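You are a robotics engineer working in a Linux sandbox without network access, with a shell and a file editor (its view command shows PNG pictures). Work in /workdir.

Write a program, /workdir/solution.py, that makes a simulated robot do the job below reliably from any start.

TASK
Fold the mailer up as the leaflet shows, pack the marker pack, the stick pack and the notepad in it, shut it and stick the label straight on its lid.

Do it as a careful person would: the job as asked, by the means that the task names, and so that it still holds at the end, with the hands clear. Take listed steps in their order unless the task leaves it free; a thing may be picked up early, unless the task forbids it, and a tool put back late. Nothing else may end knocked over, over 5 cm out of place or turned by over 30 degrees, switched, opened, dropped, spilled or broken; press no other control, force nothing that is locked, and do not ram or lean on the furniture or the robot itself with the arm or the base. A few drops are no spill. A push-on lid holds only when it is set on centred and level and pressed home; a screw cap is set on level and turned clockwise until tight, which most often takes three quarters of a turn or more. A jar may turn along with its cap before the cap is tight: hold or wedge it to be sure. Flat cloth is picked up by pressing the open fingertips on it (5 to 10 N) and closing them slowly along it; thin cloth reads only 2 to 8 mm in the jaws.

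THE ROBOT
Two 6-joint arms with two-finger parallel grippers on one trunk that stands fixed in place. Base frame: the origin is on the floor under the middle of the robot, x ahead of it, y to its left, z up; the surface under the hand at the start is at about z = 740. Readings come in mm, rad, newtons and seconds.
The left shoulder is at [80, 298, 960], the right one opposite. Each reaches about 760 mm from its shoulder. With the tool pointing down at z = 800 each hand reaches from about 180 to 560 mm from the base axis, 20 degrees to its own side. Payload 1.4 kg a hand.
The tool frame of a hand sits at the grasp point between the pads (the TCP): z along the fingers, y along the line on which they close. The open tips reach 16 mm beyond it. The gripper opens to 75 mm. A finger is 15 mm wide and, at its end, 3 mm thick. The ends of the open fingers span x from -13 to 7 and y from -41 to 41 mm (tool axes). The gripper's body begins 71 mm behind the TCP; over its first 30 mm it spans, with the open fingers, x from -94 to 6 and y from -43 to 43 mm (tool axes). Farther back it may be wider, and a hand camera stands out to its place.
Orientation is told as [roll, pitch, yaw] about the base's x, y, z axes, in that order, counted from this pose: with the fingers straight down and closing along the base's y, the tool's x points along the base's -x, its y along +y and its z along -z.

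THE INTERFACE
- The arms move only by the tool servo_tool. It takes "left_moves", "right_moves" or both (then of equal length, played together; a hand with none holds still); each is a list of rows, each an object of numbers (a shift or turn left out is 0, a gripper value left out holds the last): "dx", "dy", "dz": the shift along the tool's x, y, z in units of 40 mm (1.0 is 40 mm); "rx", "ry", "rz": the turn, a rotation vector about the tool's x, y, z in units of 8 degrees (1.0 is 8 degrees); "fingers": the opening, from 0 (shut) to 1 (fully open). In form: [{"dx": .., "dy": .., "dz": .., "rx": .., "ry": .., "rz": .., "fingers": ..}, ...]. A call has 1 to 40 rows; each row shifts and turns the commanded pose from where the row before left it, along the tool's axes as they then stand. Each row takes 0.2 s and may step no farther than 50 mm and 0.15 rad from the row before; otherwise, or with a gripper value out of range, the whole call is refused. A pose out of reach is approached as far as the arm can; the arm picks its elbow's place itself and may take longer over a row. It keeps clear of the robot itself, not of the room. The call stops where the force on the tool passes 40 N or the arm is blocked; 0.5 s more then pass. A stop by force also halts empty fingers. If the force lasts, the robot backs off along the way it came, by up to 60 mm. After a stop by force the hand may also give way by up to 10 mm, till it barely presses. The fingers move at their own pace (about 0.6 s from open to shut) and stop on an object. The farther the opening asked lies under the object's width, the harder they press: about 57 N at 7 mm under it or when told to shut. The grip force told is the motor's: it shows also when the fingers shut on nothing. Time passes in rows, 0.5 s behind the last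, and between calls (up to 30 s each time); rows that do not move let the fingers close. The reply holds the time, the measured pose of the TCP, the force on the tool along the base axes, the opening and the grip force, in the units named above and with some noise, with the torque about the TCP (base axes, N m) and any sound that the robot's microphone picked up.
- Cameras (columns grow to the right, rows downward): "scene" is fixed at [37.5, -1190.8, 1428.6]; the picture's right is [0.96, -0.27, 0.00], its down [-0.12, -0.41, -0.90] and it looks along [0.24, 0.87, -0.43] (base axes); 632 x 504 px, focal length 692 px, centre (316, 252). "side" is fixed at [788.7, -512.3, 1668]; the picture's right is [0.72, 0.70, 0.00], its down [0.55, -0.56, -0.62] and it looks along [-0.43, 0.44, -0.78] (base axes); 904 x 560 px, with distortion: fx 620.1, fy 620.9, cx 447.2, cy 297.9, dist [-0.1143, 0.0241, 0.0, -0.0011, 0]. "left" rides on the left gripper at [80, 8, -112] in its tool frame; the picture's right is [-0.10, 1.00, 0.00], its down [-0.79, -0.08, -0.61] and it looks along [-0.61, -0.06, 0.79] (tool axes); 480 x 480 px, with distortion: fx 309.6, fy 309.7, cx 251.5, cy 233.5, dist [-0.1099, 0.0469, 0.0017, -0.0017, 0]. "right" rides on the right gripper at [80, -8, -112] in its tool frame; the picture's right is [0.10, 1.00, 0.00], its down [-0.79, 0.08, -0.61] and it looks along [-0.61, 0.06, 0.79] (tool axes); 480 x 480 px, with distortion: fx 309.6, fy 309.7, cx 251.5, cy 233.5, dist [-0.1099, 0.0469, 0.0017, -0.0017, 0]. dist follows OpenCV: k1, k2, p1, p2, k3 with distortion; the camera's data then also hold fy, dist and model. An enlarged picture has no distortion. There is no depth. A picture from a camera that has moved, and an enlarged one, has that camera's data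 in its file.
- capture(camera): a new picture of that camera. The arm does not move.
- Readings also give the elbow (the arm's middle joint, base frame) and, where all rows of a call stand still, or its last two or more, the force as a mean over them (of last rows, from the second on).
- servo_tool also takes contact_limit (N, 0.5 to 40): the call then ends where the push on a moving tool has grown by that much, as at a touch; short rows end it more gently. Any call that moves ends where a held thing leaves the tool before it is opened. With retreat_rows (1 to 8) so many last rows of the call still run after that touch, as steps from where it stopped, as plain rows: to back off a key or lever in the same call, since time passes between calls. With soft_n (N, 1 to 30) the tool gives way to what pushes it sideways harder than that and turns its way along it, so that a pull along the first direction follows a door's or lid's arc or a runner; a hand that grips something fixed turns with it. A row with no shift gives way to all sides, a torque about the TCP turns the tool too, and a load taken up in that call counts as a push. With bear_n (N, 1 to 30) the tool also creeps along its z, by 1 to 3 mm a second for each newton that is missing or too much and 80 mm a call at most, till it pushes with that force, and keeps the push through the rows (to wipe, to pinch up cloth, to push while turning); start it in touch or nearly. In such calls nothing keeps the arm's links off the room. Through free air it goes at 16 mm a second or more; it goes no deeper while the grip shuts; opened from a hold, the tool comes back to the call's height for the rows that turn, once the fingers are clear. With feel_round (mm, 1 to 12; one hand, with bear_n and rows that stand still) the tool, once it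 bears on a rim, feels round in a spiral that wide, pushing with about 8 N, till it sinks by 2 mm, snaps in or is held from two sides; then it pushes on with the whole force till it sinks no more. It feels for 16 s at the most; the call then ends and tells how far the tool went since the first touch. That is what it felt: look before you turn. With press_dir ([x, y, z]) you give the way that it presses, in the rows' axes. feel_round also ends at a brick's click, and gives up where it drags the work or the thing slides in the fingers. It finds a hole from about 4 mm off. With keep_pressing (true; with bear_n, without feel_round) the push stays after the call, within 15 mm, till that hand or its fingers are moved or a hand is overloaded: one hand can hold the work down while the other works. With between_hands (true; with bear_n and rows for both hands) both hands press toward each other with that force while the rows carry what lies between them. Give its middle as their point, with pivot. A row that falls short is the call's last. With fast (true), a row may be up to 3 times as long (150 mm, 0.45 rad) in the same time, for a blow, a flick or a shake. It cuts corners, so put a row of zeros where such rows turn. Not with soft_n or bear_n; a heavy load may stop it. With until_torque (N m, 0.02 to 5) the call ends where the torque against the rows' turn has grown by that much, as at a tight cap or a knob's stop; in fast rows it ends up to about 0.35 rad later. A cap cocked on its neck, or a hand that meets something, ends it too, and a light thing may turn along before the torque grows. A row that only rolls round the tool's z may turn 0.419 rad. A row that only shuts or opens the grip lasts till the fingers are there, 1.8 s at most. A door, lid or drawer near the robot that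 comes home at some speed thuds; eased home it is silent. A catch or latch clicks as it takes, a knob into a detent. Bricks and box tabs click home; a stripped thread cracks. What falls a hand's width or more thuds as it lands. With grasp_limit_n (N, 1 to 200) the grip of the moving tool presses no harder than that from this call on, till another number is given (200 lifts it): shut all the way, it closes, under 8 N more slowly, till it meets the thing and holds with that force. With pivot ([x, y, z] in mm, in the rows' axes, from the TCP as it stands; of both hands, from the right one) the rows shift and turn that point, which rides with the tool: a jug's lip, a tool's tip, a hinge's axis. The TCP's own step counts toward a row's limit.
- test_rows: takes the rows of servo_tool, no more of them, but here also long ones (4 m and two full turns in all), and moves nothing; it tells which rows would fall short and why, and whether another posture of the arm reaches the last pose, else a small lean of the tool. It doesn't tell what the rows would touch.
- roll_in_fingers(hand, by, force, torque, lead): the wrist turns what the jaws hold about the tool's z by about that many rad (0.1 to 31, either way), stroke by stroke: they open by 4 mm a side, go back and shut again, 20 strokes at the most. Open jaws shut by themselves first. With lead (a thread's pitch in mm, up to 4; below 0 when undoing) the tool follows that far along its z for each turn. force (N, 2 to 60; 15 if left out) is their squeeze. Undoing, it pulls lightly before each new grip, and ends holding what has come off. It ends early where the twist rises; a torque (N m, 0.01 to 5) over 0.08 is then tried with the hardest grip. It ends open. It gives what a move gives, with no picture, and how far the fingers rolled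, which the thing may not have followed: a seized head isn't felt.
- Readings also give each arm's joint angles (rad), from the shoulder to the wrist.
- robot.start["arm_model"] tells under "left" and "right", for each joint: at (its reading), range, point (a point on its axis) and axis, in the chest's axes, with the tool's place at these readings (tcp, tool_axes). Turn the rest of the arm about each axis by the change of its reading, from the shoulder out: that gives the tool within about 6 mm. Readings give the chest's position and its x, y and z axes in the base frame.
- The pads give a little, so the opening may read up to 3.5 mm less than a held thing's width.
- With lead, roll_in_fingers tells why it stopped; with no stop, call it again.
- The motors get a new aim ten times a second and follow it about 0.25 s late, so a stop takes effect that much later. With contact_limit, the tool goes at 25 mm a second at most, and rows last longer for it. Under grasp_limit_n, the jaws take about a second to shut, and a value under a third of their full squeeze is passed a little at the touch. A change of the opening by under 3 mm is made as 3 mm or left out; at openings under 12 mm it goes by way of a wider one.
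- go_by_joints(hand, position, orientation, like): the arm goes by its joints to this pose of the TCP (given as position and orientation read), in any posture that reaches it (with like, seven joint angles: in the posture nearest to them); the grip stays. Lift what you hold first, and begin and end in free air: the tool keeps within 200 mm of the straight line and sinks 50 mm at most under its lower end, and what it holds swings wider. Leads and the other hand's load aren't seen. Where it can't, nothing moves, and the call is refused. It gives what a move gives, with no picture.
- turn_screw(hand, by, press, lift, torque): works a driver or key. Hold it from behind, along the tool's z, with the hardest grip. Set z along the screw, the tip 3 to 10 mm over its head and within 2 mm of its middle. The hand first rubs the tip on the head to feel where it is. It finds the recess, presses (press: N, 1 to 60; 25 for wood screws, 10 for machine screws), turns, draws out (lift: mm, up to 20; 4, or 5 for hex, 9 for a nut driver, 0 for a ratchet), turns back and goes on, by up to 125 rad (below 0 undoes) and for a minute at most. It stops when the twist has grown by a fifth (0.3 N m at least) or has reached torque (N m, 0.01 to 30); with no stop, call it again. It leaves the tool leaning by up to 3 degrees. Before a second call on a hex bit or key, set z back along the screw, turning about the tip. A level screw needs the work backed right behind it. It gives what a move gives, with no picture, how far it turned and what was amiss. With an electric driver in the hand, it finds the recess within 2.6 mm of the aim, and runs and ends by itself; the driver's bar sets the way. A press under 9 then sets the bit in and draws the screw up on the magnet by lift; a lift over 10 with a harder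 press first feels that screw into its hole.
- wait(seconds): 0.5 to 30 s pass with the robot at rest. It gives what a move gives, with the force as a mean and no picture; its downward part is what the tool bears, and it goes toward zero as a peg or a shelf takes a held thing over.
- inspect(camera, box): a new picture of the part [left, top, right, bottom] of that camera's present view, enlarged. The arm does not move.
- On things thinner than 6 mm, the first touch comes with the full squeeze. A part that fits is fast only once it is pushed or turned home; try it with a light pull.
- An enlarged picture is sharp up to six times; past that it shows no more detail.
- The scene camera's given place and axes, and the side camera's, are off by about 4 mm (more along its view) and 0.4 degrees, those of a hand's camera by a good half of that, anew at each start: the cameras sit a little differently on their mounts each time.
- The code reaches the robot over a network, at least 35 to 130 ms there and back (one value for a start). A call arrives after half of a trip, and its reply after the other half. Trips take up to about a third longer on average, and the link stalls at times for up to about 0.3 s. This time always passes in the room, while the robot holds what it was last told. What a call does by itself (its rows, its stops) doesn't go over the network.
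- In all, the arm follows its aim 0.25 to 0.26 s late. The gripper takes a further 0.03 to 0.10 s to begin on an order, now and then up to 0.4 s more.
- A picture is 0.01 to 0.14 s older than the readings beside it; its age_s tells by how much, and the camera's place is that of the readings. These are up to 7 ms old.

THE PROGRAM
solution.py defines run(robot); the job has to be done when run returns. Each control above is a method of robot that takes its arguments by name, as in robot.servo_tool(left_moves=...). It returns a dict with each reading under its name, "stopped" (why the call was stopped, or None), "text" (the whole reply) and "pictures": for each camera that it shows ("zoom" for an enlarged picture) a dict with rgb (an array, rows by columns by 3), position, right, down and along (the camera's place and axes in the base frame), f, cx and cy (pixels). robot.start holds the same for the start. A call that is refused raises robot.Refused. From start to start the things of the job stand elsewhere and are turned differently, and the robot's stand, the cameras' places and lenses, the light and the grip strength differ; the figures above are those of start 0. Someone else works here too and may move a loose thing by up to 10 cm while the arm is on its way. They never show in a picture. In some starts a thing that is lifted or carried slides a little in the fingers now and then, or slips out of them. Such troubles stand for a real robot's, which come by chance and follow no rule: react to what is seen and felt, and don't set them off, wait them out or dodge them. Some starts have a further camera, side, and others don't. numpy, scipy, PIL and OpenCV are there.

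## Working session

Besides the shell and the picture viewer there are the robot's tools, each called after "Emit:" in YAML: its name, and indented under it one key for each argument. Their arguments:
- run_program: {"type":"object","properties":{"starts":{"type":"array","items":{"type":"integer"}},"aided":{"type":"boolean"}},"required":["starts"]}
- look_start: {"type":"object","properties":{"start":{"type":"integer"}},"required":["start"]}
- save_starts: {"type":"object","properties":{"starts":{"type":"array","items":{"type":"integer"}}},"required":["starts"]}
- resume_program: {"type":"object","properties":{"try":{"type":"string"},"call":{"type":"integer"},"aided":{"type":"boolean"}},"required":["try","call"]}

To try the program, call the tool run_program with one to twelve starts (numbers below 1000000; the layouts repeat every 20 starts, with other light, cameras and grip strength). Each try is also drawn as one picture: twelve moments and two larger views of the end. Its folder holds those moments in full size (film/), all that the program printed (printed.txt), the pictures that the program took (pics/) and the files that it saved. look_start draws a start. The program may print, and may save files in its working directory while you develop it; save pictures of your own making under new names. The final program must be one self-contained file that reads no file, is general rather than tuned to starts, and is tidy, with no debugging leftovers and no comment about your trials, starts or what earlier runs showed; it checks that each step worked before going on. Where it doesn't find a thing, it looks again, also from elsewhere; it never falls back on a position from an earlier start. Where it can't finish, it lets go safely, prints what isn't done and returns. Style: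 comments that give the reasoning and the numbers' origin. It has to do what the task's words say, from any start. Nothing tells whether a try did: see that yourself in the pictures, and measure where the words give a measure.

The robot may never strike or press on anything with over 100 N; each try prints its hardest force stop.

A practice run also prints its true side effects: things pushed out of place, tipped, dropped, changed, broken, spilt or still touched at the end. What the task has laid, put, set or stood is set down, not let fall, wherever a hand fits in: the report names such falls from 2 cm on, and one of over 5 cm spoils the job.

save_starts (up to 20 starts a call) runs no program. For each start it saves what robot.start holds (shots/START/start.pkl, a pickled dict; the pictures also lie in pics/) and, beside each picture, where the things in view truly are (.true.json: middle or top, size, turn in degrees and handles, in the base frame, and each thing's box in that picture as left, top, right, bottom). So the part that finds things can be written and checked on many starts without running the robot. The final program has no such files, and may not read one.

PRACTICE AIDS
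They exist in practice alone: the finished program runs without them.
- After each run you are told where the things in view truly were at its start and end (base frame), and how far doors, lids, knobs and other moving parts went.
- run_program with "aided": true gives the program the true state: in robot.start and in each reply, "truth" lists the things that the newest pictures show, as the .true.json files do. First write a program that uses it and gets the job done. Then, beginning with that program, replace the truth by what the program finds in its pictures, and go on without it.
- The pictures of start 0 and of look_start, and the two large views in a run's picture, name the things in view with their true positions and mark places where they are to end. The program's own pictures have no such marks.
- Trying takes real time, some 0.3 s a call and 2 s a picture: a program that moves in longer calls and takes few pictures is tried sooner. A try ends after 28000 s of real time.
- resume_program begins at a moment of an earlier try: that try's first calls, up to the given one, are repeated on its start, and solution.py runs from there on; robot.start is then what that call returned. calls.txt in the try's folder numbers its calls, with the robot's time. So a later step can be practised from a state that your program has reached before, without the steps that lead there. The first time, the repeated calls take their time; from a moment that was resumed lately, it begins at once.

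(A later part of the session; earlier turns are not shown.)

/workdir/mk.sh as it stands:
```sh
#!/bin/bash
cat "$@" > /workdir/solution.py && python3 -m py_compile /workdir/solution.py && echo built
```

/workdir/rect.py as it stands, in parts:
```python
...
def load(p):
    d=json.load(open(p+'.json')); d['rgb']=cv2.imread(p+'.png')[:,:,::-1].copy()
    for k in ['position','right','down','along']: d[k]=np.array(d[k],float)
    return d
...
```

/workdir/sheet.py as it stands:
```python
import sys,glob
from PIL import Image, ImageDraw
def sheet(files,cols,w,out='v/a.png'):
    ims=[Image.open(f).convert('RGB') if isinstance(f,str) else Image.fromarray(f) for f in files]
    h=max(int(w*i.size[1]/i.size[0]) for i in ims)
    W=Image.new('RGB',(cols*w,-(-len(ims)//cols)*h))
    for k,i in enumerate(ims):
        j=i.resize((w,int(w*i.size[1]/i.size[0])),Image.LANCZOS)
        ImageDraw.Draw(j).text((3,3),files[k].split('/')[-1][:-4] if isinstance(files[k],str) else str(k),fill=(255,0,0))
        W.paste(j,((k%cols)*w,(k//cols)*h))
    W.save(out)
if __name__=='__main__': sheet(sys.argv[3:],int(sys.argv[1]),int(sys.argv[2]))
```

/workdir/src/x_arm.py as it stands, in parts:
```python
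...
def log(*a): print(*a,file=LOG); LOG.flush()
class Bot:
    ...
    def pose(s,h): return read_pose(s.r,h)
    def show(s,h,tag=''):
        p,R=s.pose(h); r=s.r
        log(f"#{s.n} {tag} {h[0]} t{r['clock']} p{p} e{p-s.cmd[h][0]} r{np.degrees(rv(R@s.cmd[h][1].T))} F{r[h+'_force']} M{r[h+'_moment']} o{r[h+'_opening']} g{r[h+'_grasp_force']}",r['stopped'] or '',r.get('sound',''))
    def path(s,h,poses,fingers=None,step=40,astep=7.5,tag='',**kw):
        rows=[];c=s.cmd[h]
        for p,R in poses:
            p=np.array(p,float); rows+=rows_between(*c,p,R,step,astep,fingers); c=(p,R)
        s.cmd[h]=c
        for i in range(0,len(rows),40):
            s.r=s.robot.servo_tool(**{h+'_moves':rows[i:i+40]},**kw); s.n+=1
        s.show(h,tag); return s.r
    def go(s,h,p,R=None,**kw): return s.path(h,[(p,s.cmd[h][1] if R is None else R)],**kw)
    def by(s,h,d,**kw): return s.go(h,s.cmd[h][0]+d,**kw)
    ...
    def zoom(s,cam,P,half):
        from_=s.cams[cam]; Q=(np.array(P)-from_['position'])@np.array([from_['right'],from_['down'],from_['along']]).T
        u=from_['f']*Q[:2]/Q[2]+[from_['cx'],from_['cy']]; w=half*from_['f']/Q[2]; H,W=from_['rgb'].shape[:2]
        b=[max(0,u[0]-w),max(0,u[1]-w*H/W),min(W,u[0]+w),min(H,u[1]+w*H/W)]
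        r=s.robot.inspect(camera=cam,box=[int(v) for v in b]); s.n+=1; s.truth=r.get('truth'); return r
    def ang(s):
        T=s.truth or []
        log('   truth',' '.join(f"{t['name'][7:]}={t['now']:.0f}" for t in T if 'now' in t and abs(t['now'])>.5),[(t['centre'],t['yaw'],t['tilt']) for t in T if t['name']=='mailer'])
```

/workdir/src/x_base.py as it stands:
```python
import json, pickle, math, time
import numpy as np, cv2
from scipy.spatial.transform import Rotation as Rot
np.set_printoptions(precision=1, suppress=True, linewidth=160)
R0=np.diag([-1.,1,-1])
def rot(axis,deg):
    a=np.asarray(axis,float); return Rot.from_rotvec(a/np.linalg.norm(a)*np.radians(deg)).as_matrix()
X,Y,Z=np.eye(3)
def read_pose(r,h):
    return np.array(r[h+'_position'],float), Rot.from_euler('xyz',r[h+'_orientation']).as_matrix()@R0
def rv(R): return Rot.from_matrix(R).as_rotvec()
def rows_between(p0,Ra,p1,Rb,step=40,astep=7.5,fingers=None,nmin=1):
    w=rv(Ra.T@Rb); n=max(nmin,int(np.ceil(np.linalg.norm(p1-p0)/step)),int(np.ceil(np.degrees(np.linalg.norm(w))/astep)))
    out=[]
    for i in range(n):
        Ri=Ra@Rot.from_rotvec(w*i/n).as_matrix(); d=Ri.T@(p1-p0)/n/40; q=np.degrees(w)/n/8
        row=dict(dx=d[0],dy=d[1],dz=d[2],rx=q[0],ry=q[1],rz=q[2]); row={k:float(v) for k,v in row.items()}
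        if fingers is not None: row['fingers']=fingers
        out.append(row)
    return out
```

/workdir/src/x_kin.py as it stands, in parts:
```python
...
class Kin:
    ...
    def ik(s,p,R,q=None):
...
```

```bash
cd /workdir; d=$(ls -d runs/* | tail -1); cat $d/log.txt | cut -c1-250 | grep -v '^left_\|^chest'; python3 sheet.py 3 632 $(ls $d/pics/*zoom.png | head -5)
```

```text
#1  l t1.6 p[301.6 328.7 980.2] e[ 1.6 -1.3  0.2] r[ 0.4 -0.7  1.4] F[3.2, 0.2, 1.6] M[-0.02, -0.03, 0.03] o75.0 g0.0  
#2  r t3.4 p[ 327.8 -259.6  902.3] e[-2.2  0.4  2.3] r[-0.4  0.7 -1.6] F[0.3, -0.6, 1.5] M[0.0, 0.05, -0.09] o75.0 g0.1  
#4  r t6.5 p[ 328.4 -262.2  899.4] e[-1.6 -2.2 -0.6] r[-0.5  0.6 -2.1] F[1.4, 1.2, -0.5] M[0.0, 0.0, -0.01] o75.0 g0.0  
#6  r t7.8 p[ 329.2 -261.7  899.5] e[-0.8 -1.7 -0.5] r[-0.4  0.3 -0.7] F[-1.0, -0.1, -2.0] M[-0.04, -0.02, -0.08] o0.0 g40.8  
#7  r t8.7 p[ 329.3 -261.6  899.6] e[-0.7 -1.6 -0.4] r[-0.4  0.3 -0.7] F[-0.9, -0.4, -2.2] M[-0.04, 0.0, -0.05] o0.0 g40.8  
#9  r t11.8 p[ 331.5 -262.2  900.2] e[ 1.5 -2.2  0.2] r[-0.2 -0.2  1.6] F[1.5, -0.3, 0.8] M[-0.04, -0.01, 0.06] o0.0 g41.2  
#11  r t13.9 p[401.6 -39.2 792. ] e[1.6 0.8 2. ] r[ 0.6 -0.6  0.9] F[-4.2, -2.0, 0.7] M[-0.02, -0.02, 0.07] o0.0 g41.3  
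#12 770 r t14.7 p[397.1 -41.9 773.8] e[-2.9 -1.9  3.8] r[-0.2  0.6  0.5] F[-0.1, -0.8, 1.1] M[0.03, 0.04, -0.01] o0.0 g40.3  
#13 765 r t15.5 p[399.  -40.4 767.8] e[-1.  -0.4  2.8] r[-0.   0.4  0.5] F[0.2, -0.4, 1.8] M[0.02, 0.08, 0.02] o0.0 g40.3  
#14 760 r t16.3 p[399.  -40.6 762.9] e[-1.  -0.6  2.9] r[-0.   0.3  0.5] F[0.5, -0.9, 1.7] M[0.0, 0.04, 0.06] o0.0 g41.7  
#15 755 r t17.1 p[398.9 -40.3 759.4] e[-1.1 -0.3  4.4] r[-0.   0.3  0.5] F[-3.4, -3.3, 6.6] M[0.02, -0.05, 0.07] o0.0 g41.1  
#16 750 r t17.9 p[398.5 -40.5 758.9] e[-1.5 -0.5  8.9] r[-0.1  0.5  0.5] F[1.4, 0.6, 12.9] M[-0.05, -0.06, 0.0] o0.0 g41.2  
#17 745 r t18.7 p[398.  -40.2 757.7] e[-2.  -0.2 12.7] r[-0.   0.7  0.5] F[3.3, 1.0, 21.4] M[-0.15, -0.12, 0.07] o0.0 g41.0  
#18 740 r t19.5 p[397.4 -40.  756.8] e[-2.6  0.  16.8] r[0.2 1.  0.4] F[0.5, -1.4, 24.8] M[-0.06, -0.17, 0.09] o0.0 g41.0  
#19 730 r t20.3 p[393.5 -41.9 750.9] e[-6.5 -1.9 20.9] r[-0.2  1.9  0.4] F[2.9, 0.6, 31.9] M[-0.09, -0.18, 0.06] o0.0 g41.2  
   truth  [([407.0, -6.0, 741.0], -97.0, 0)]
#21  r t21.3 p[393.  -39.7 750.8] e[-7.  -9.7 20.8] r[-1.7  2.4  0.6] F[1.1, -4.0, 31.7] M[-0.02, -0.19, -0.09] o0.0 g41.1  
   truth  [([407.0, -6.0, 741.0], -97.0, 0)]
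#23  r t22.2 p[392.4 -38.1 750.7] e[ -7.6 -18.1  20.7] r[-3.9  2.1  1. ] F[2.4, -4.7, 32.7] M[-0.08, -0.2, -0.1] o0.0 g40.9  
   truth  [([407.0, -6.0, 741.0], -97.0, 0)]
#25  r t23.1 p[392.6 -36.6 751.1] e[ -7.4 -26.6  21.1] r[-6.2  2.1  1.7] F[3.3, -5.9, 32.3] M[-0.08, -0.22, -0.09] o0.0 g40.9  
   truth  [([407.0, -6.0, 741.0], -97.0, 0)]
#27  r t24.0 p[393.1 -34.7 752.1] e[ -6.9 -34.7  22.1] r[-8.1  1.8  2.4] F[3.5, -6.8, 31.5] M[-0.15, -0.2, -0.06] o0.0 g40.7  
   truth  [([407.0, -6.0, 741.0], -97.0, 0)]
#29  r t24.9 p[390.8 -35.  750.6] e[  0.8 -35.   20.6] r[-8.5  0.   2.4] F[7.1, -7.0, 31.9] M[-0.21, 0.09, -0.08] o0.0 g40.3  
   truth  [([407.0, -6.0, 741.0], -97.0, 0)]
#31  r t25.8 p[389.2 -34.9 750.3] e[  9.2 -34.9  20.3] r[-8.5 -2.1  2.9] F[9.1, -7.9, 34.1] M[-0.21, 0.07, -0.01] o0.0 g40.5  
   truth  [([407.0, -6.0, 741.0], -97.0, 0)]
#33  r t26.7 p[387.9 -35.2 750. ] e[ 17.9 -35.2  20. ] r[-8.8 -4.1  3.1] F[11.5, -6.7, 36.8] M[-0.24, 0.05, -0.01] o0.0 g40.8  
   truth  [([407.0, -6.0, 741.0], -97.0, 0)]
#35  r t27.9 p[373.4  -3.3 775.3] e[ 3.4 -3.3 -4.7] r[-0.7 -0.7  0.7] F[0.1, -0.2, -1.5] M[-0.01, -0.06, 0.05] o0.0 g40.6  
#36  r t28.7 p[370.5  -1.9 775.9] e[ 0.5 -1.9 45.9] r[-0.5 -0.1  0.6] F[-1.0, -0.7, 0.3] M[-0.01, 0.0, 0.07] o0.0 g40.7 stopped in row 1 (right hand): the force on the tool changed by as much as was asked; the commanded pose now lies on the row's lin
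clock: 28.7
right_position: [370.5, -1.9, 775.9]
right_orientation: [-0.009, -0.002, 0.01]
right_force: [-1.0, -0.7, 0.3]
right_moment: [-0.01, 0.0, 0.07]
right_opening: 0.0
right_grasp_force: 40.7
right_joint angles: [0.703, 0.937, 0.0, 1.281, 0.927, 1.58, 0.691]
right_elbow: [237.9, -149.9, 1115.9]
right joints allow a turn about the tool's z of: [1.222, -2.793]
stopped in row 1 (right hand): the force on the tool changed by as much as was asked; the commanded pose now lies on the row's line, as far along as the tool got
#37  r t29.5 p[370.6  -2.2 775.8] e[ 0.6 -2.2 45.8] r[-0.3 -0.   0.5] F[3.5, 2.1, -0.2] M[-0.02, 0.0, -0.01] o0.0 g41.1  
#38  r t30.5 p[374.7   1.6 822.6] e[ 4.7  1.6 42.6] r[ 0.3 -0.7  0.6] F[0.0, 1.3, -1.9] M[0.0, -0.07, 0.04] o0.0 g41.3  
every row is in reach
```

View /workdir/v/a.png

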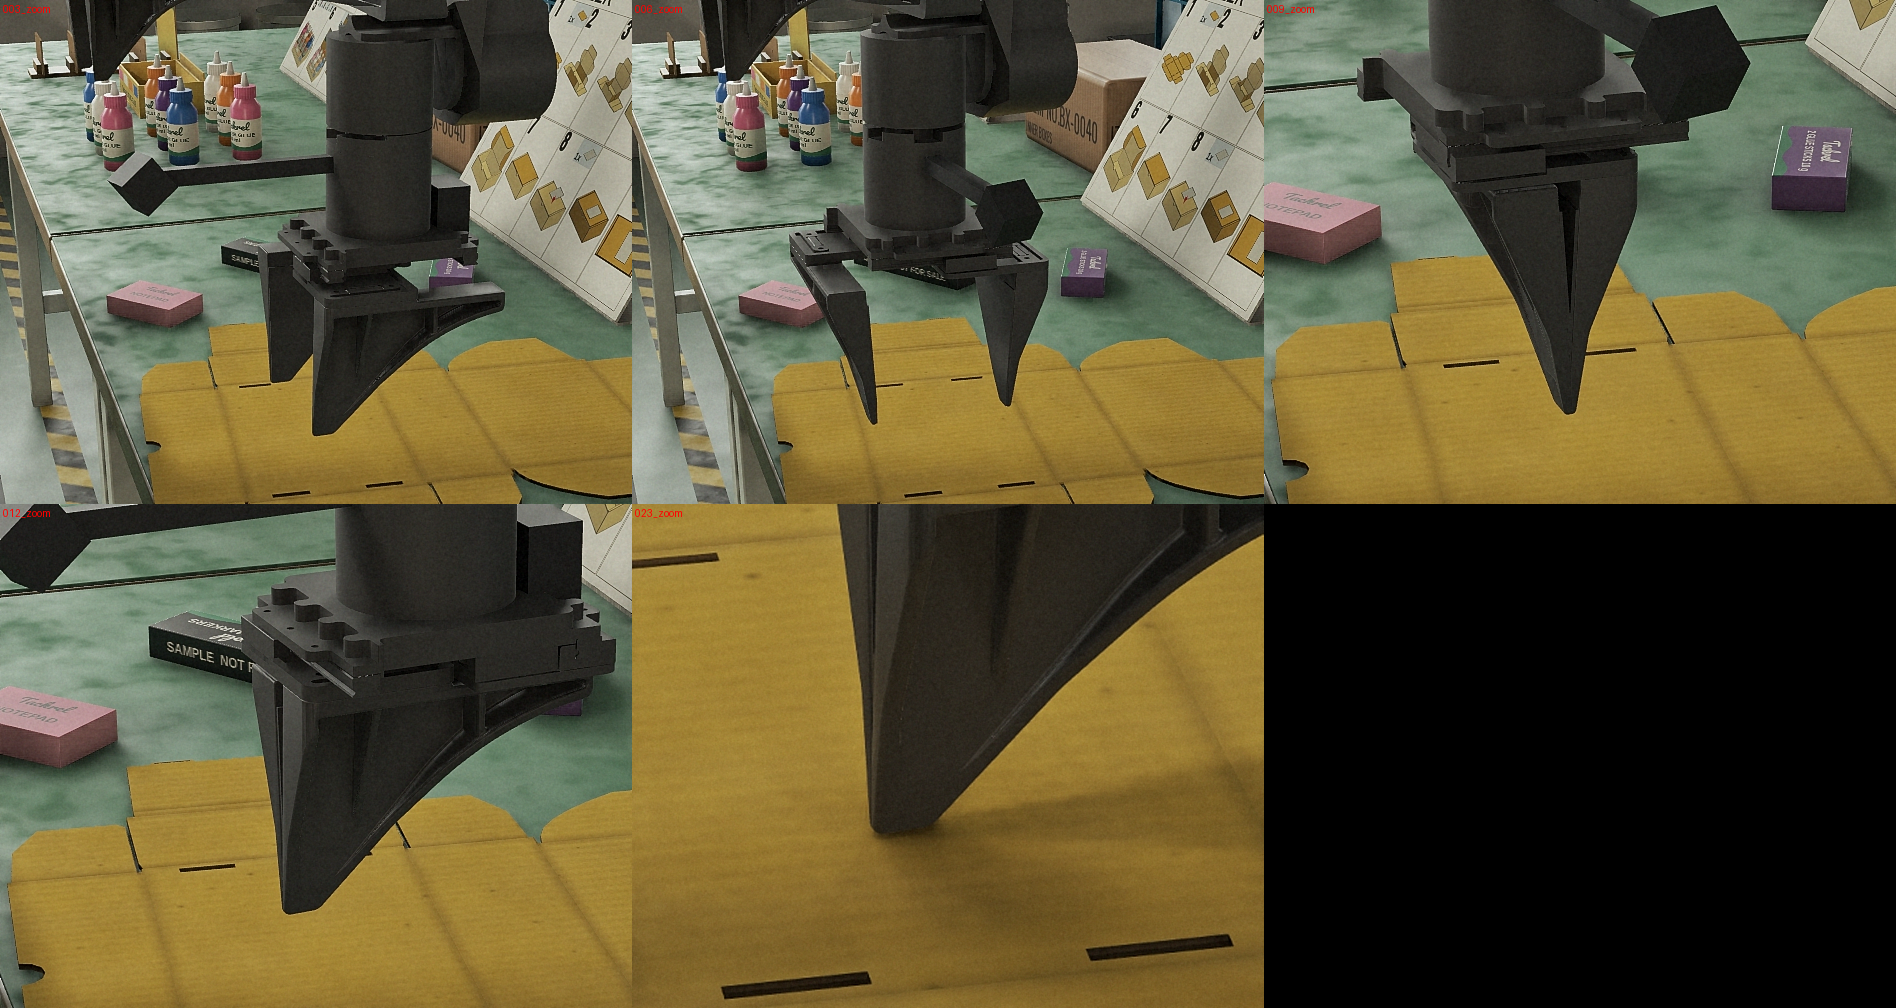

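```bash
cd /workdir
python3 - <<'E'
import re
s=open('/workdir/src/x_arm.py').read()
s=s.replace("        s.show(h,tag); return s.r","        s.show(h,tag); s.truth=s.r.get('truth'); s.ang(); return s.r")
s=s.replace("""        log('   truth',' '.join(f"{t['name'][7:]}={t['now']:.0f}" for t in T if 'now' in t and abs(t['now'])>.5),[(t['centre'],t['yaw'],t['tilt']) for t in T if t['name']=='mailer'])""",
"""        ab=lambda n:''.join(w[0] for w in n.split()[1:]).upper()
        x=' '.join(f"{ab(t['name'])}={t['now']:.0f}" for t in T if 'now' in t and abs(t['now'])>.5)+' '+str([(*[int(v) for v in t['centre']],int(t['yaw']),t['tilt']) for t in T if t['name']=='mailer'])
        if x!=getattr(s,'last',None): log('      >',x)
        s.last=x""")
s=s.replace(""" M{r[h+'_moment']} o{r[h+'_opening']} g{r[h+'_grasp_force']}",r['stopped'] or ''""",""" o{r[h+'_opening']}",(r['stopped'] or '')[:90]""")
s=s.replace("p{p} e{p-s.cmd[h][0]} r{np.degrees(rv(R@s.cmd[h][1].T))} F{r[h+'_force']}","p{I(p)} e{I(p-s.cmd[h][0])} r{I(np.degrees(rv(R@s.cmd[h][1].T)))} F{I(r[h+'_force'])}")
s="def I(v): return '('+','.join(str(int(round(x))) for x in v)+')'\n"+s
open('/workdir/src/x_arm.py','w').write(s)
E
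cat > exp.py <<'E'
def run(robot):
    b=Bot(robot); b.cams=robot.start['pictures']
    Rm=rot(Z,-97); O=np.array([407,-6,740.]); M=lambda x,y,z:O+Rm@[x,y,z]
    mx,my=Rm[:,0],Rm[:,1]
    def snap(): b.zoom('scene',M(-120,0,50),190); b.ang()
    b.go('left',[380,300,930],R0)
    Rr=rot(my,25)@rot(Z,83)@R0
    b.go('right',M(30,0,100),Rr,fingers=0); b.go('right',M(30,0,15),Rr)
    th=55
    Rl=rot(my,-th)@rot(Z,-7)@R0
    tip=np.array([0,37.5,16.])   # lower finger
    if (Rl@tip)[2]>(Rl@(tip*[1,-1,1]))[2]: tip=tip*[1,-1,1]
    K=Kin(robot.start,'left'); log(K.ik(M(-265,0,5)-Rl@tip,Rl))
    b.go('left',M(-265,0,80)-Rl@tip,Rl); snap()
    for z in (20,10,5,0,-4): b.go('left',M(-265,0,z)-Rl@tip,Rl)
    snap()
    for x in (-250,-240,-230,-220,-210,-200):
        b.go('left',M(x,0,-4)-Rl@tip,Rl)
    snap()
    for z in (0,5,10,20,40):
        b.go('left',M(-200,0,z)-Rl@tip,Rl)
    snap()
E
./mk.sh src/x_base.py src/x_kin.py src/x_arm.py exp.py
cat > last.sh <<'E'
#!/bin/bash
cd /workdir; d=$(ls -d runs/* | tail -1); cut -c1-220 $d/log.txt | tail -${3:-70}; python3 sheet.py ${1:-3} ${2:-500} $(ls $d/pics/*zoom.png) 2>/dev/null
E
chmod +x last.sh
```

```text
built
```

Emit:
run_program:
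  starts: [18]
  aided: true

```text
start 18: the program ran to its end; ended at 21 s after 24 calls; force stops 0; side effects: wj mailer is still touched; picture: runs/006_start18/film.png
truly, at the start (base frame, mm): mailer middle [407.0, -6.0, 741.0], turned -97.0 degrees; marker pack middle [486.0, 372.0, 750.0], turned 124.0 degrees; mailer inside top [411.0, -7.0, 743.0], turned -97.0 degrees; stick pack middle [638.0, 286.0, 750.0], turned -115.0 degrees; notepad middle [339.0, 298.0, 749.0], turned -50.0 degrees; label middle [462.0, -426.0, 815.0], turned -115.0 degrees; mailer left front ear middle [327.0, 132.0, 741.0], turned to -0.0 degrees (shut 90.0, open 0.0); mailer left wall top middle [427.0, 164.0, 741.0], turned to 0.0 degrees (shut 90.0, open 0.0); mailer left inner wall middle [431.0, 200.0, 741.0], turned to 0.0 degrees (shut 90.0, open 0.0); mailer left outer wall middle [423.0, 129.0, 741.0], turned to 0.0 degrees (shut 90.0, open 0.0); mailer right front ear middle [298.0, -123.0, 741.0], turned to -0.0 degrees (shut 90.0, open 0.0); mailer front wall middle [312.0, 5.0, 741.0], turned to 0.0 degrees (shut 90.0, open 0.0); mailer right outer wall middle [392.0, -141.0, 741.0], turned to 0.0 degrees (shut 90.0, open 0.0); mailer left back ear middle [517.0, 111.0, 741.0], turned to 0.0 degrees (shut 90.0, open 0.0); mailer right wall top middle [388.0, -177.0, 741.0], turned to 0.0 degrees (shut 90.0, open 0.0); mailer right inner wall middle [384.0, -212.0, 741.0], turned to 0.0 degrees (shut 90.0, open 0.0)
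truly, at the end (base frame, mm): mailer middle [408.0, -9.0, 741.0], turned -96.0 degrees; marker pack middle [483.0, 340.0, 750.0], turned 124.0 degrees; mailer inside top [412.0, -9.0, 743.0], turned -96.0 degrees; stick pack middle [638.0, 286.0, 750.0], turned -115.0 degrees; notepad middle [339.0, 298.0, 749.0], turned -50.0 degrees; label middle [462.0, -426.0, 815.0], turned -115.0 degrees; mailer left inner wall middle [430.0, 197.0, 742.0], turned to 0.1 degrees (shut 90.0, open 0.0); mailer left wall top middle [427.0, 162.0, 742.0], turned to -0.1 degrees (shut 90.0, open 0.0); mailer right outer wall middle [393.0, -144.0, 742.0], turned to 0.1 degrees (shut 90.0, open 0.0); mailer front wall middle [312.0, 1.0, 742.0], turned to 0.0 degrees (shut 90.0, open 0.0); mailer left outer wall middle [423.0, 126.0, 742.0], turned to 0.0 degrees (shut 90.0, open 0.0); mailer back wall middle [504.0, -20.0, 742.0], turned to 0.0 degrees (shut 90.0, open 0.0); mailer right front ear middle [299.0, -127.0, 742.0], turned to 0.0 degrees (shut 90.0, open 0.0); mailer right wall top middle [389.0, -180.0, 742.0], turned to -0.0 degrees (shut 90.0, open 0.0); mailer right back ear middle [488.0, -147.0, 742.0], turned to 0.0 degrees (shut 90.0, open 0.0); mailer left back ear middle [516.0, 108.0, 742.0], turned to 0.0 degrees (shut 90.0, open 0.0)
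truly, parts that move: mailer left front ear turns from 90 (shut) to 0 (open) degrees: -0 at the start, -0 to -0 on the way, 0 at the end; mailer left wall top turns from 90 (shut) to 0 (open) degrees: 0 at the start, -0.1 to 0 on the way, -0.1 at the end; mailer left inner wall turns from 90 (shut) to 0 (open) degrees: 0 at the start, 0 to 0.1 on the way, 0.1 at the end; mailer left outer wall turns from 90 (shut) to 0 (open) degrees: 0 at the start, 0 to 0 on the way, 0 at the end; mailer right front ear turns from 90 (shut) to 0 (open) degrees: -0 at the start, -0 to -0 on the way, 0 at the end; mailer front wall turns from 90 (shut) to 0 (open) degrees: 0 at the start, 0 to 0 on the way, 0 at the end; mailer right outer wall turns from 90 (shut) to 0 (open) degrees: 0 at the start, 0 to 0.1 on the way, 0.1 at the end; mailer left back ear turns from 90 (shut) to 0 (open) degrees: 0 at the start, 0 to 0 on the way, 0 at the end
```

```bash
/workdir/last.sh 2 632
```

```text
#1  l t1.4 p(376,298,931) e(-4,-2,1) r(0,0,1) F(-4,0,0) o75.0  
      >  [(407, -6, 741, -97, 0)]
#2  r t4.4 p(400,-39,841) e(-3,-4,1) r(-1,1,-2) F(0,-1,2) o0.0  
#3  r t5.6 p(395,-42,760) e(-9,-6,5) r(-1,2,0) F(-4,-3,20) o0.0  
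(array([-0.2,  1.1,  1.2,  1.2,  0.7, -0.5]), np.float64(0.004132844607592067))
#4  l t7.8 p(439,252,856) e(1,3,-3) r(2,0,0) F(-4,-1,1) o75.0  
      >  [(408, -6, 741, -97, 0)]
#6  l t8.9 p(436,249,803) e(-3,0,3) r(0,1,0) F(-1,-1,1) o75.0  
#7  l t9.8 p(437,250,792) e(-2,1,2) r(0,1,0) F(-3,-1,2) o75.0  
#8  l t10.6 p(437,250,787) e(-1,1,2) r(0,1,0) F(-5,-1,2) o75.0  
#9  l t11.4 p(437,249,782) e(-1,1,2) r(0,1,0) F(0,0,2) o75.0  
#10  l t12.2 p(437,249,780) e(-1,0,4) r(0,1,0) F(-5,-2,5) o74.8  
#12  l t13.1 p(434,236,780) e(-2,2,4) r(-1,0,-1) F(3,4,4) o74.6  
#13  l t13.9 p(434,226,780) e(-2,3,4) r(-1,0,0) F(2,4,6) o74.5  
#14  l t14.7 p(432,216,779) e(-2,2,4) r(-1,0,-1) F(4,4,5) o74.6  
#15  l t15.5 p(433,213,779) e(0,9,3) r(1,0,0) F(4,14,9) o74.8  
#16  l t16.3 p(433,210,778) e(1,16,2) r(3,0,0) F(4,20,15) o74.8  
#17  l t17.1 p(429,191,779) e(-1,7,3) r(2,0,-1) F(2,7,11) o74.8  
      >  [(408, -9, 741, -96, 0)]
#19  l t18.0 p(429,186,780) e(-2,2,0) r(0,0,0) F(0,2,0) o75.0  
#20  l t18.8 p(429,186,782) e(-1,2,-3) r(0,0,0) F(2,2,-2) o75.0  
#21  l t19.6 p(430,186,786) e(0,2,-4) r(0,0,0) F(3,1,-2) o75.0  
#22  l t20.5 p(431,186,796) e(1,1,-3) r(0,0,0) F(4,1,-2) o75.0  
#23  l t21.3 p(431,185,815) e(1,1,-5) r(0,-1,0) F(3,2,-1) o75.0  
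```

View /workdir/v/a.png

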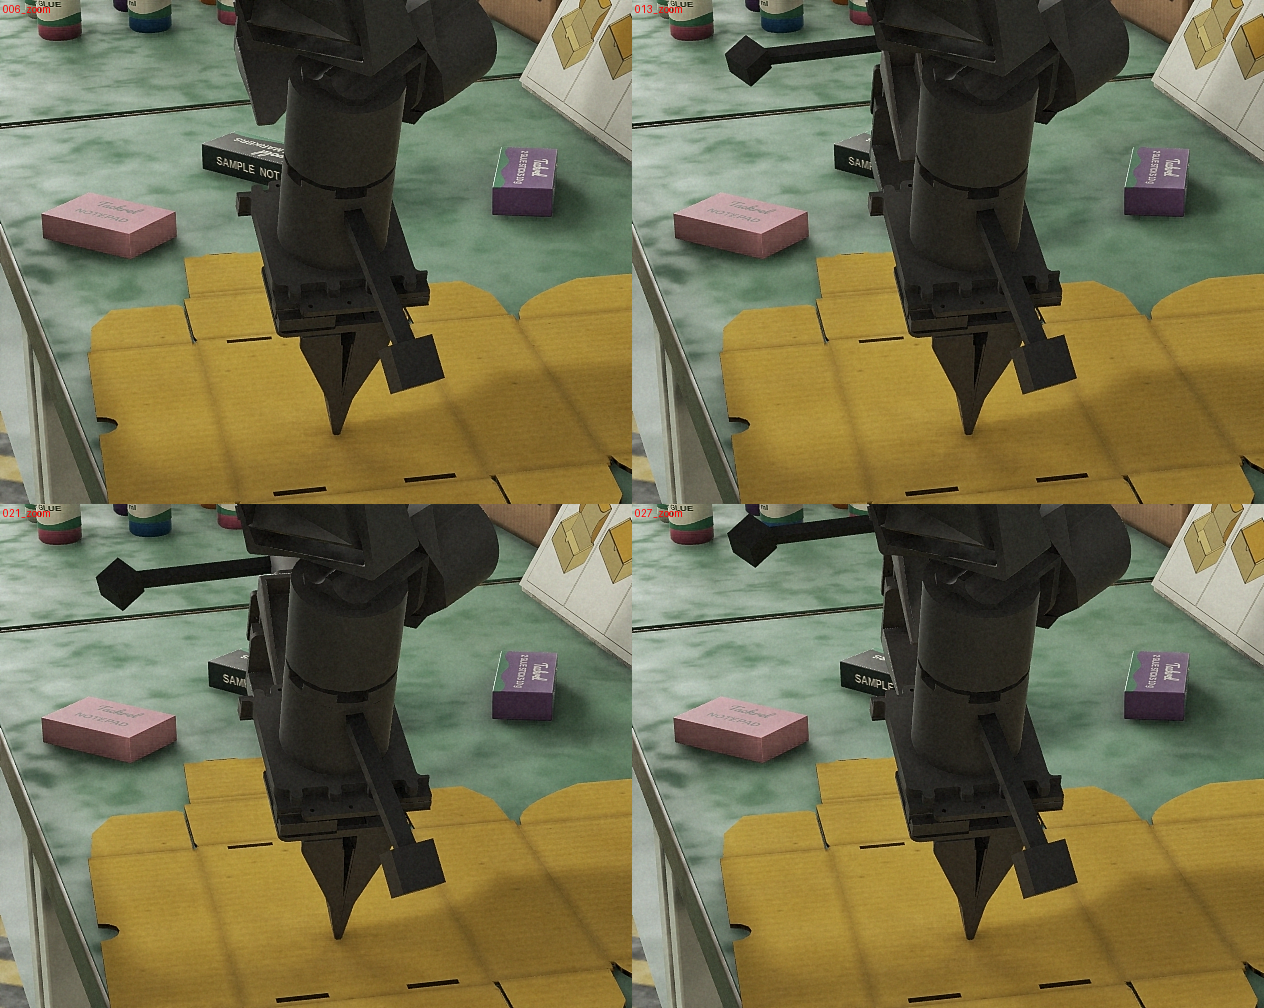

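Emit:
save_starts:
  starts: [22,42,62,82,30,50,70,90,31,51,38,58,78,98,39,59,21,33,29,32]

```text
shots/22: start.pkl, pics/000_scene.true.json, pics/000_right.true.json, pics/000_left.true.json, pics/000_side.true.json
shots/42: start.pkl, pics/000_scene.true.json, pics/000_right.true.json, pics/000_left.true.json, pics/000_side.true.json
shots/62: start.pkl, pics/000_scene.true.json, pics/000_right.true.json, pics/000_left.true.json, pics/000_side.true.json
shots/82: start.pkl, pics/000_scene.true.json, pics/000_right.true.json, pics/000_left.true.json, pics/000_side.true.json
shots/30: start.pkl, pics/000_scene.true.json, pics/000_right.true.json, pics/000_left.true.json, pics/000_side.true.json
shots/50: start.pkl, pics/000_scene.true.json, pics/000_right.true.json, pics/000_left.true.json, pics/000_side.true.json
shots/70: start.pkl, pics/000_scene.true.json, pics/000_right.true.json, pics/000_left.true.json, pics/000_side.true.json
shots/90: start.pkl, pics/000_scene.true.json, pics/000_right.true.json, pics/000_left.true.json, pics/000_side.true.json
shots/31: start.pkl, pics/000_scene.true.json, pics/000_right.true.json, pics/000_left.true.json, pics/000_side.true.json
shots/51: start.pkl, pics/000_scene.true.json, pics/000_right.true.json, pics/000_left.true.json, pics/000_side.true.json
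shots/38: start.pkl, pics/000_scene.true.json, pics/000_right.true.json, pics/000_left.true.json, pics/000_side.true.json
shots/58: start.pkl, pics/000_scene.true.json, pics/000_right.true.json, pics/000_left.true.json, pics/000_side.true.json
shots/78: start.pkl, pics/000_scene.true.json, pics/000_right.true.json, pics/000_left.true.json, pics/000_side.true.json
shots/98: start.pkl, pics/000_scene.true.json, pics/000_right.true.json, pics/000_left.true.json, pics/000_side.true.json
shots/39: start.pkl, pics/000_scene.true.json, pics/000_right.true.json, pics/000_left.true.json, pics/000_side.true.json
shots/59: start.pkl, pics/000_scene.true.json, pics/000_right.true.json, pics/000_left.true.json, pics/000_side.true.json
shots/21: start.pkl, pics/000_scene.true.json, pics/000_right.true.json, pics/000_left.true.json, pics/000_side.true.json
shots/33: start.pkl, pics/000_scene.true.json, pics/000_right.true.json, pics/000_left.true.json, pics/000_side.true.json
shots/29: start.pkl, pics/000_scene.true.json, pics/000_right.true.json, pics/000_left.true.json, pics/000_side.true.json
shots/32: start.pkl, pics/000_scene.true.json, pics/000_right.true.json, pics/000_left.true.json, pics/000_side.true.json
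```

```bash
cd /workdir; python3 -c "
import pickle,glob,json
for s in sorted(int(d.split('/')[1]) for d in glob.glob('shots/*')):
    st=pickle.load(open(f'shots/{s}/start.pkl','rb')); p=st['pictures']
    th={}
    for f in glob.glob(f'shots/{s}/pics/*.true.json'):
        for t in json.load(open(f))['things']: th[t['name']]=t
    m=th['mailer']
    if s>=20 or s in(2,10,11,18,19): print(s,s%20,p['scene']['position'].round(),p['side']['position'].round() if 'side' in p else None,m['centre'][:2],m['yaw'],th['notepad']['centre'][:2])
"
```

```text
2 2 [ 207. 1035. 1076.] [ 336. -482. 1721.] [383.0, 50.0] -91.0 [352.0, 505.0]
10 10 [ 127. 1015. 1128.] [1016. -112. 1572.] [316.0, 62.0] -89.0 [573.0, 277.0]
11 11 [  84. 1056. 1127.] [-359. 1418. 1847.] [345.0, 61.0] -98.0 [327.0, 407.0]
18 18 [ 137. -952. 1217.] [  70.  837. 1439.] [407.0, -6.0] -97.0 [339.0, 298.0]
19 19 [ 374. 1062. 1232.] [1277.  167. 1521.] [441.0, 41.0] -94.0 [583.0, 337.0]
21 1 [1039. -629. 1220.] [ 127.  859. 1460.] [437.0, -112.0] 2.0 [266.0, 430.0]
22 2 [  40. -811. 1085.] [-520. 1007. 2052.] [383.0, 50.0] -91.0 [352.0, 505.0]
29 9 [ 404.  970. 1199.] [  80. -765. 1453.] [457.0, -36.0] 125.0 [605.0, 156.0]
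30 10 [ 155. -754. 1067.] [   6. 1136. 1638.] [316.0, 62.0] -89.0 [573.0, 278.0]
31 11 [-173. 2220. 1522.] [ 220.  721. 1700.] [345.0, 61.0] -98.0 [327.0, 407.0]
32 12 [ -58. 1047. 1110.] [-454.  977. 1647.] [433.0, 134.0] 136.0 [276.0, 427.0]
33 13 [  16. 1215. 1470.] [ -128. -1375.  1937.] [494.0, -181.0] -3.0 [261.0, 206.0]
38 18 [  96.  924. 1285.] [-211. 1251. 2041.] [407.0, -6.0] -97.0 [339.0, 298.0]
39 19 [ 417. 1099. 1087.] [ 369.  762. 1687.] [441.0, 41.0] -94.0 [583.0, 337.0]
42 2 [ 247. 1019. 1185.] [ 305. -530. 1681.] [383.0, 50.0] -91.0 [352.0, 505.0]
50 10 [ 374. -787. 1052.] [ -70.  734. 1478.] [316.0, 62.0] -89.0 [573.0, 277.0]
51 11 [  33. 1018. 1207.] [-276. 1453. 1857.] [345.0, 61.0] -98.0 [327.0, 407.0]
58 18 [  36. -915. 1224.] [-378. 1039. 2147.] [407.0, -6.0] -97.0 [339.0, 298.0]
59 19 [ 335. 1092. 1104.] [ 313. 1068. 1870.] [441.0, 41.0] -94.0 [583.0, 337.0]
62 2 [  51.  971. 1147.] [  64. -697. 1943.] [383.0, 50.0] -91.0 [352.0, 505.0]
70 10 [  98. -695. 1224.] [  35.  886. 1362.] [316.0, 62.0] -89.0 [573.0, 277.0]
78 18 [ 188.  992. 1150.] [ 138. -857. 1430.] [407.0, -6.0] -97.0 [339.0, 298.0]
82 2 [-137. 1254. 1250.] [ 318. -626. 1595.] [383.0, 50.0] -91.0 [352.0, 505.0]
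90 10 [ 356. -772. 1132.] [ 178.  731. 1615.] [316.0, 62.0] -89.0 [573.0, 277.0]
98 18 [ -48. -866. 1213.] [1190. -216. 1556.] [407.0, -6.0] -97.0 [339.0, 298.0]
```

```bash
cd /workdir
cat > exp.py <<'E'
def run(robot):
    b=Bot(robot); b.cams=robot.start['pictures']
    Rm=rot(Z,-94); O=np.array([441,41,740.]); M=lambda x,y,z:O+Rm@[x,y,z]
    mx,my=Rm[:,0],Rm[:,1]
    def snap(): b.zoom('side',M(-120,0,50),190); b.ang()
    b.go('left',[380,300,930],R0)
    Rr=rot(my,25)@rot(Z,86)@R0
    b.go('right',M(30,0,100),Rr,fingers=0); b.go('right',M(30,0,15),Rr)
    th=20
    Rl=rot(my,-th)@rot(Z,-4)@R0
    tip=np.array([0,37.5,16.])   # lower finger
    if (Rl@tip)[2]>(Rl@(tip*[1,-1,1]))[2]: tip=tip*[1,-1,1]
    b.go('left',M(-255,0,80)-Rl@tip,Rl); snap()
    for z in (10,0,-4): b.go('left',M(-255,0,z)-Rl@tip,Rl)
    for x in (-245,-235,-225,-215):
        b.go('left',M(x,0,-3)-Rl@tip,Rl)
    snap()
    for z in (2,6,10,15,20,30):
        b.go('left',M(-215,0,z)-Rl@tip,Rl)
    snap()
    for a in (30,45,60):
        b.go('left',M(-103-110*np.cos(np.radians(a)),0,110*np.sin(np.radians(a)))-Rl@tip,Rl)
    snap()
    b.go('left',M(-260,0,80)-Rl@tip,Rl)
    b.by('left',[0,0,0]); robot.wait(seconds=10); snap()
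E
./mk.sh src/x_base.py src/x_kin.py src/x_arm.py exp.py
```

```text
built
```

Emit:
run_program:
  starts: [19]
  aided: true

```text
start 19: the program ran to its end; ended at 33 s after 28 calls; force stops 0; side effects: wj mailer is still touched; picture: runs/008_start19/film.png
truly, at the start (base frame, mm): mailer middle [441.0, 41.0, 741.0], turned -94.0 degrees; marker pack middle [404.0, 420.0, 750.0], turned 45.0 degrees; mailer inside top [445.0, 41.0, 743.0], turned -94.0 degrees; stick pack middle [544.0, 448.0, 750.0], turned 0.0 degrees; notepad middle [583.0, 337.0, 749.0], turned 23.0 degrees; label middle [503.0, -336.0, 815.0], turned -74.0 degrees; mailer right front ear middle [337.0, -81.0, 741.0], turned to -0.0 degrees (shut 90.0, open 0.0); mailer front wall middle [345.0, 48.0, 741.0], turned to 0.0 degrees (shut 90.0, open 0.0); mailer right outer wall middle [432.0, -95.0, 741.0], turned to 0.0 degrees (shut 90.0, open 0.0); mailer right wall top middle [429.0, -131.0, 741.0], turned to 0.0 degrees (shut 90.0, open 0.0); mailer right inner wall middle [427.0, -166.0, 741.0], turned to 0.0 degrees (shut 90.0, open 0.0); mailer left front ear middle [355.0, 176.0, 741.0], turned to -0.0 degrees (shut 90.0, open 0.0); mailer right back ear middle [527.0, -94.0, 741.0], turned to 0.0 degrees (shut 90.0, open 0.0); mailer back wall middle [538.0, 34.0, 741.0], turned to -0.0 degrees (shut 90.0, open 0.0); mailer left outer wall middle [451.0, 177.0, 741.0], turned to 0.0 degrees (shut 90.0, open 0.0); mailer left wall top middle [453.0, 212.0, 741.0], turned to 0.0 degrees (shut 90.0, open 0.0)
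truly, at the end (base frame, mm): mailer middle [441.0, 41.0, 741.0], turned -94.0 degrees; marker pack middle [404.0, 420.0, 750.0], turned 45.0 degrees; mailer inside top [445.0, 40.0, 743.0], turned -94.0 degrees; stick pack middle [544.0, 448.0, 750.0], turned 0.0 degrees; notepad middle [583.0, 337.0, 749.0], turned 23.0 degrees; label middle [503.0, -336.0, 815.0], turned -74.0 degrees; mailer front wall middle [345.0, 47.0, 742.0], turned to 0.0 degrees (shut 90.0, open 0.0); mailer right outer wall middle [432.0, -95.0, 742.0], turned to 0.0 degrees (shut 90.0, open 0.0); mailer back wall middle [538.0, 34.0, 741.0], turned to 0.0 degrees (shut 90.0, open 0.0); mailer left inner wall middle [456.0, 247.0, 742.0], turned to 0.6 degrees (shut 90.0, open 0.0); mailer left wall top middle [454.0, 212.0, 742.0], turned to 0.5 degrees (shut 90.0, open 0.0); mailer right front ear middle [337.0, -81.0, 742.0], turned to 0.0 degrees (shut 90.0, open 0.0); mailer right back ear middle [527.0, -94.0, 742.0], turned to 0.0 degrees (shut 90.0, open 0.0); mailer right wall top middle [429.0, -131.0, 742.0], turned to -0.0 degrees (shut 90.0, open 0.0); mailer left outer wall middle [451.0, 176.0, 741.0], turned to -0.0 degrees (shut 90.0, open 0.0); mailer right inner wall middle [427.0, -166.0, 742.0], turned to -0.0 degrees (shut 90.0, open 0.0)
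truly, parts that move: mailer right front ear turns from 90 (shut) to 0 (open) degrees: -0 at the start, -0 to -0 on the way, 0 at the end; mailer front wall turns from 90 (shut) to 0 (open) degrees: 0 at the start, 0 to 0 on the way, 0 at the end; mailer right outer wall turns from 90 (shut) to 0 (open) degrees: 0 at the start, 0 to 0 on the way, 0 at the end; mailer right wall top turns from 90 (shut) to 0 (open) degrees: 0 at the start, 0 to 0 on the way, -0 at the end; mailer right inner wall turns from 90 (shut) to 0 (open) degrees: 0 at the start, 0 to 0 on the way, -0 at the end; mailer left front ear turns from 90 (shut) to 0 (open) degrees: -0 at the start, -0 to -0 on the way, 0 at the end; mailer right back ear turns from 90 (shut) to 0 (open) degrees: 0 at the start, 0 to 0 on the way, 0 at the end; mailer back wall turns from 90 (shut) to 0 (open) degrees: -0 at the start, -0 to -0 on the way, 0 at the end
```

```bash
/workdir/last.sh 3 500
```

```text
#1  l t2.2 p(377,303,929) e(-3,3,-1) r(0,0,-1) F(-3,1,-1) o75.0  
      >  [(441, 41, 741, -94, 0)]
#2  r t5.1 p(436,9,841) e(-3,-2,1) r(-1,0,-2) F(-5,-3,0) o0.0  
#3  r t6.3 p(431,6,760) e(-8,-5,5) r(-2,2,0) F(-4,-4,14) o0.0  
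#4  l t7.5 p(454,270,847) e(-3,4,-1) r(2,0,1) F(-4,-1,-1) o75.0  
#6  l t8.4 p(453,267,782) e(-4,2,4) r(1,1,1) F(-1,0,0) o75.0  
#7  l t9.2 p(456,267,771) e(0,1,3) r(1,0,1) F(-1,0,1) o75.0  
#8  l t9.9 p(456,267,767) e(-1,2,4) r(1,0,1) F(0,0,1) o75.0  
#9  l t10.7 p(456,264,767) e(0,8,2) r(2,0,0) F(6,4,4) o75.0  
#10  l t11.5 p(456,262,765) e(0,16,0) r(4,0,-1) F(3,7,8) o75.0  
#11  l t12.2 p(455,260,764) e(1,24,-1) r(6,0,-1) F(5,10,9) o75.0  
#12  l t13.0 p(455,252,764) e(1,27,-1) r(7,-1,-1) F(5,9,8) o75.0  
#14  l t13.8 p(454,242,766) e(0,17,-4) r(5,0,-1) F(0,5,2) o75.0  
#15  l t14.5 p(455,242,767) e(1,17,-7) r(5,0,-1) F(4,4,-2) o75.0  
#16  l t15.3 p(454,242,770) e(0,17,-7) r(5,0,-1) F(3,5,-3) o75.0  
      > LOW=1 [(441, 41, 741, -94, 0)]
#17  l t16.0 p(455,242,775) e(1,17,-8) r(5,0,-1) F(2,4,-2) o75.0  
      > LIW=1 LWT=1 LOW=2 [(441, 41, 741, -94, 0)]
#18  l t16.8 p(455,242,781) e(1,16,-7) r(4,0,-1) F(2,6,-3) o75.0  
      > LIW=3 LWT=3 LOW=3 [(441, 41, 741, -94, 0)]
#19  l t17.5 p(455,230,794) e(1,4,-4) r(1,0,-1) F(2,0,-2) o75.0  
      > LIW=1 [(441, 41, 741, -94, 0)]
#21  l t18.4 p(454,212,819) e(2,3,-4) r(1,-1,-1) F(0,-1,-1) o75.0  
#22  l t19.2 p(453,194,843) e(2,3,-3) r(0,0,-1) F(1,-1,-2) o75.0  
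#23  l t19.9 p(454,172,860) e(5,4,-3) r(0,-1,-1) F(1,0,-2) o75.0  
#25  l t21.2 p(458,270,849) e(1,0,1) r(1,0,1) F(-6,0,0) o75.0  
#26  l t21.9 p(457,272,849) e(0,1,1) r(1,0,1) F(-5,0,1) o75.0  
```

View /workdir/v/a.png

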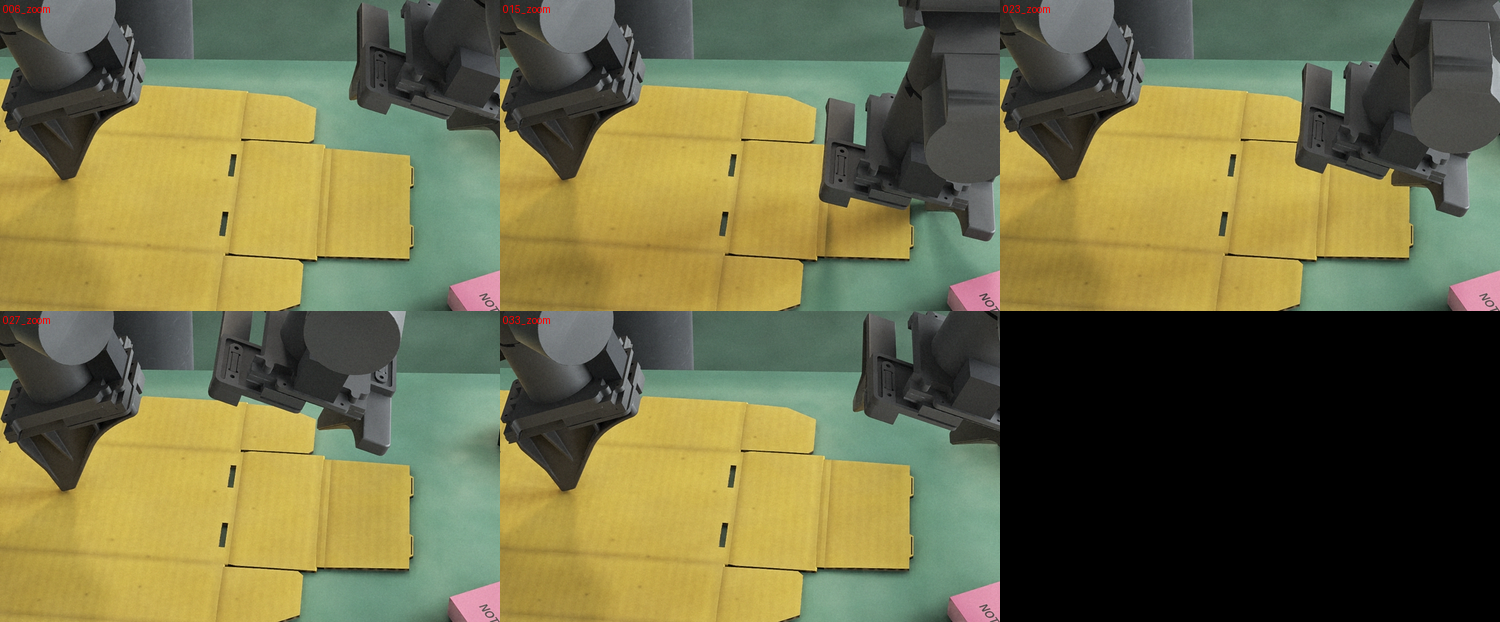

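```bash
cd /workdir; cat > exp.py <<'E'
def run(robot):
    b=Bot(robot); b.cams=robot.start['pictures']
    Rm=rot(Z,-94); O=np.array([441,41,740.]); M=lambda x,y,z:O+Rm@[x,y,z]
    mx,my=Rm[:,0],Rm[:,1]
    def snap(): b.zoom('side',M(-120,0,50),190); b.ang()
    b.go('left',[380,300,930],R0)
    Rr=rot(my,25)@rot(Z,86)@R0
    b.go('right',M(30,0,100),Rr,fingers=0); b.go('right',M(30,0,12),Rr)
    for th,push in ((8,25),(20,35),(35,20)):
        log('--- th',th)
        Rl=rot(my,-th)@rot(Z,-4)@R0
        tip=np.array([0,37.5,16.])   # lower finger
        b.go('left',M(-255,0,80)-Rl@tip,Rl)
        b.go('left',M(-255,0,-9)-Rl@tip,Rl,step=20)
        p,R=b.pose('left'); z0=(p+R@tip)[2]-740; log('z0',z0)
        b.go('left',M(-255,0,z0)-Rl@tip,Rl)
        b.go('left',M(-235+push,0,z0-.5)-Rl@tip,Rl,step=8)
        for z in (12,20,30,45):
            b.go('left',M(-235+push+z*z/250,0,z0+z)-Rl@tip,Rl)
        snap()
        b.go('left',M(-280,0,50)-Rl@tip,Rl)
E
./mk.sh src/x_base.py src/x_kin.py src/x_arm.py exp.py
```

```text
built
```

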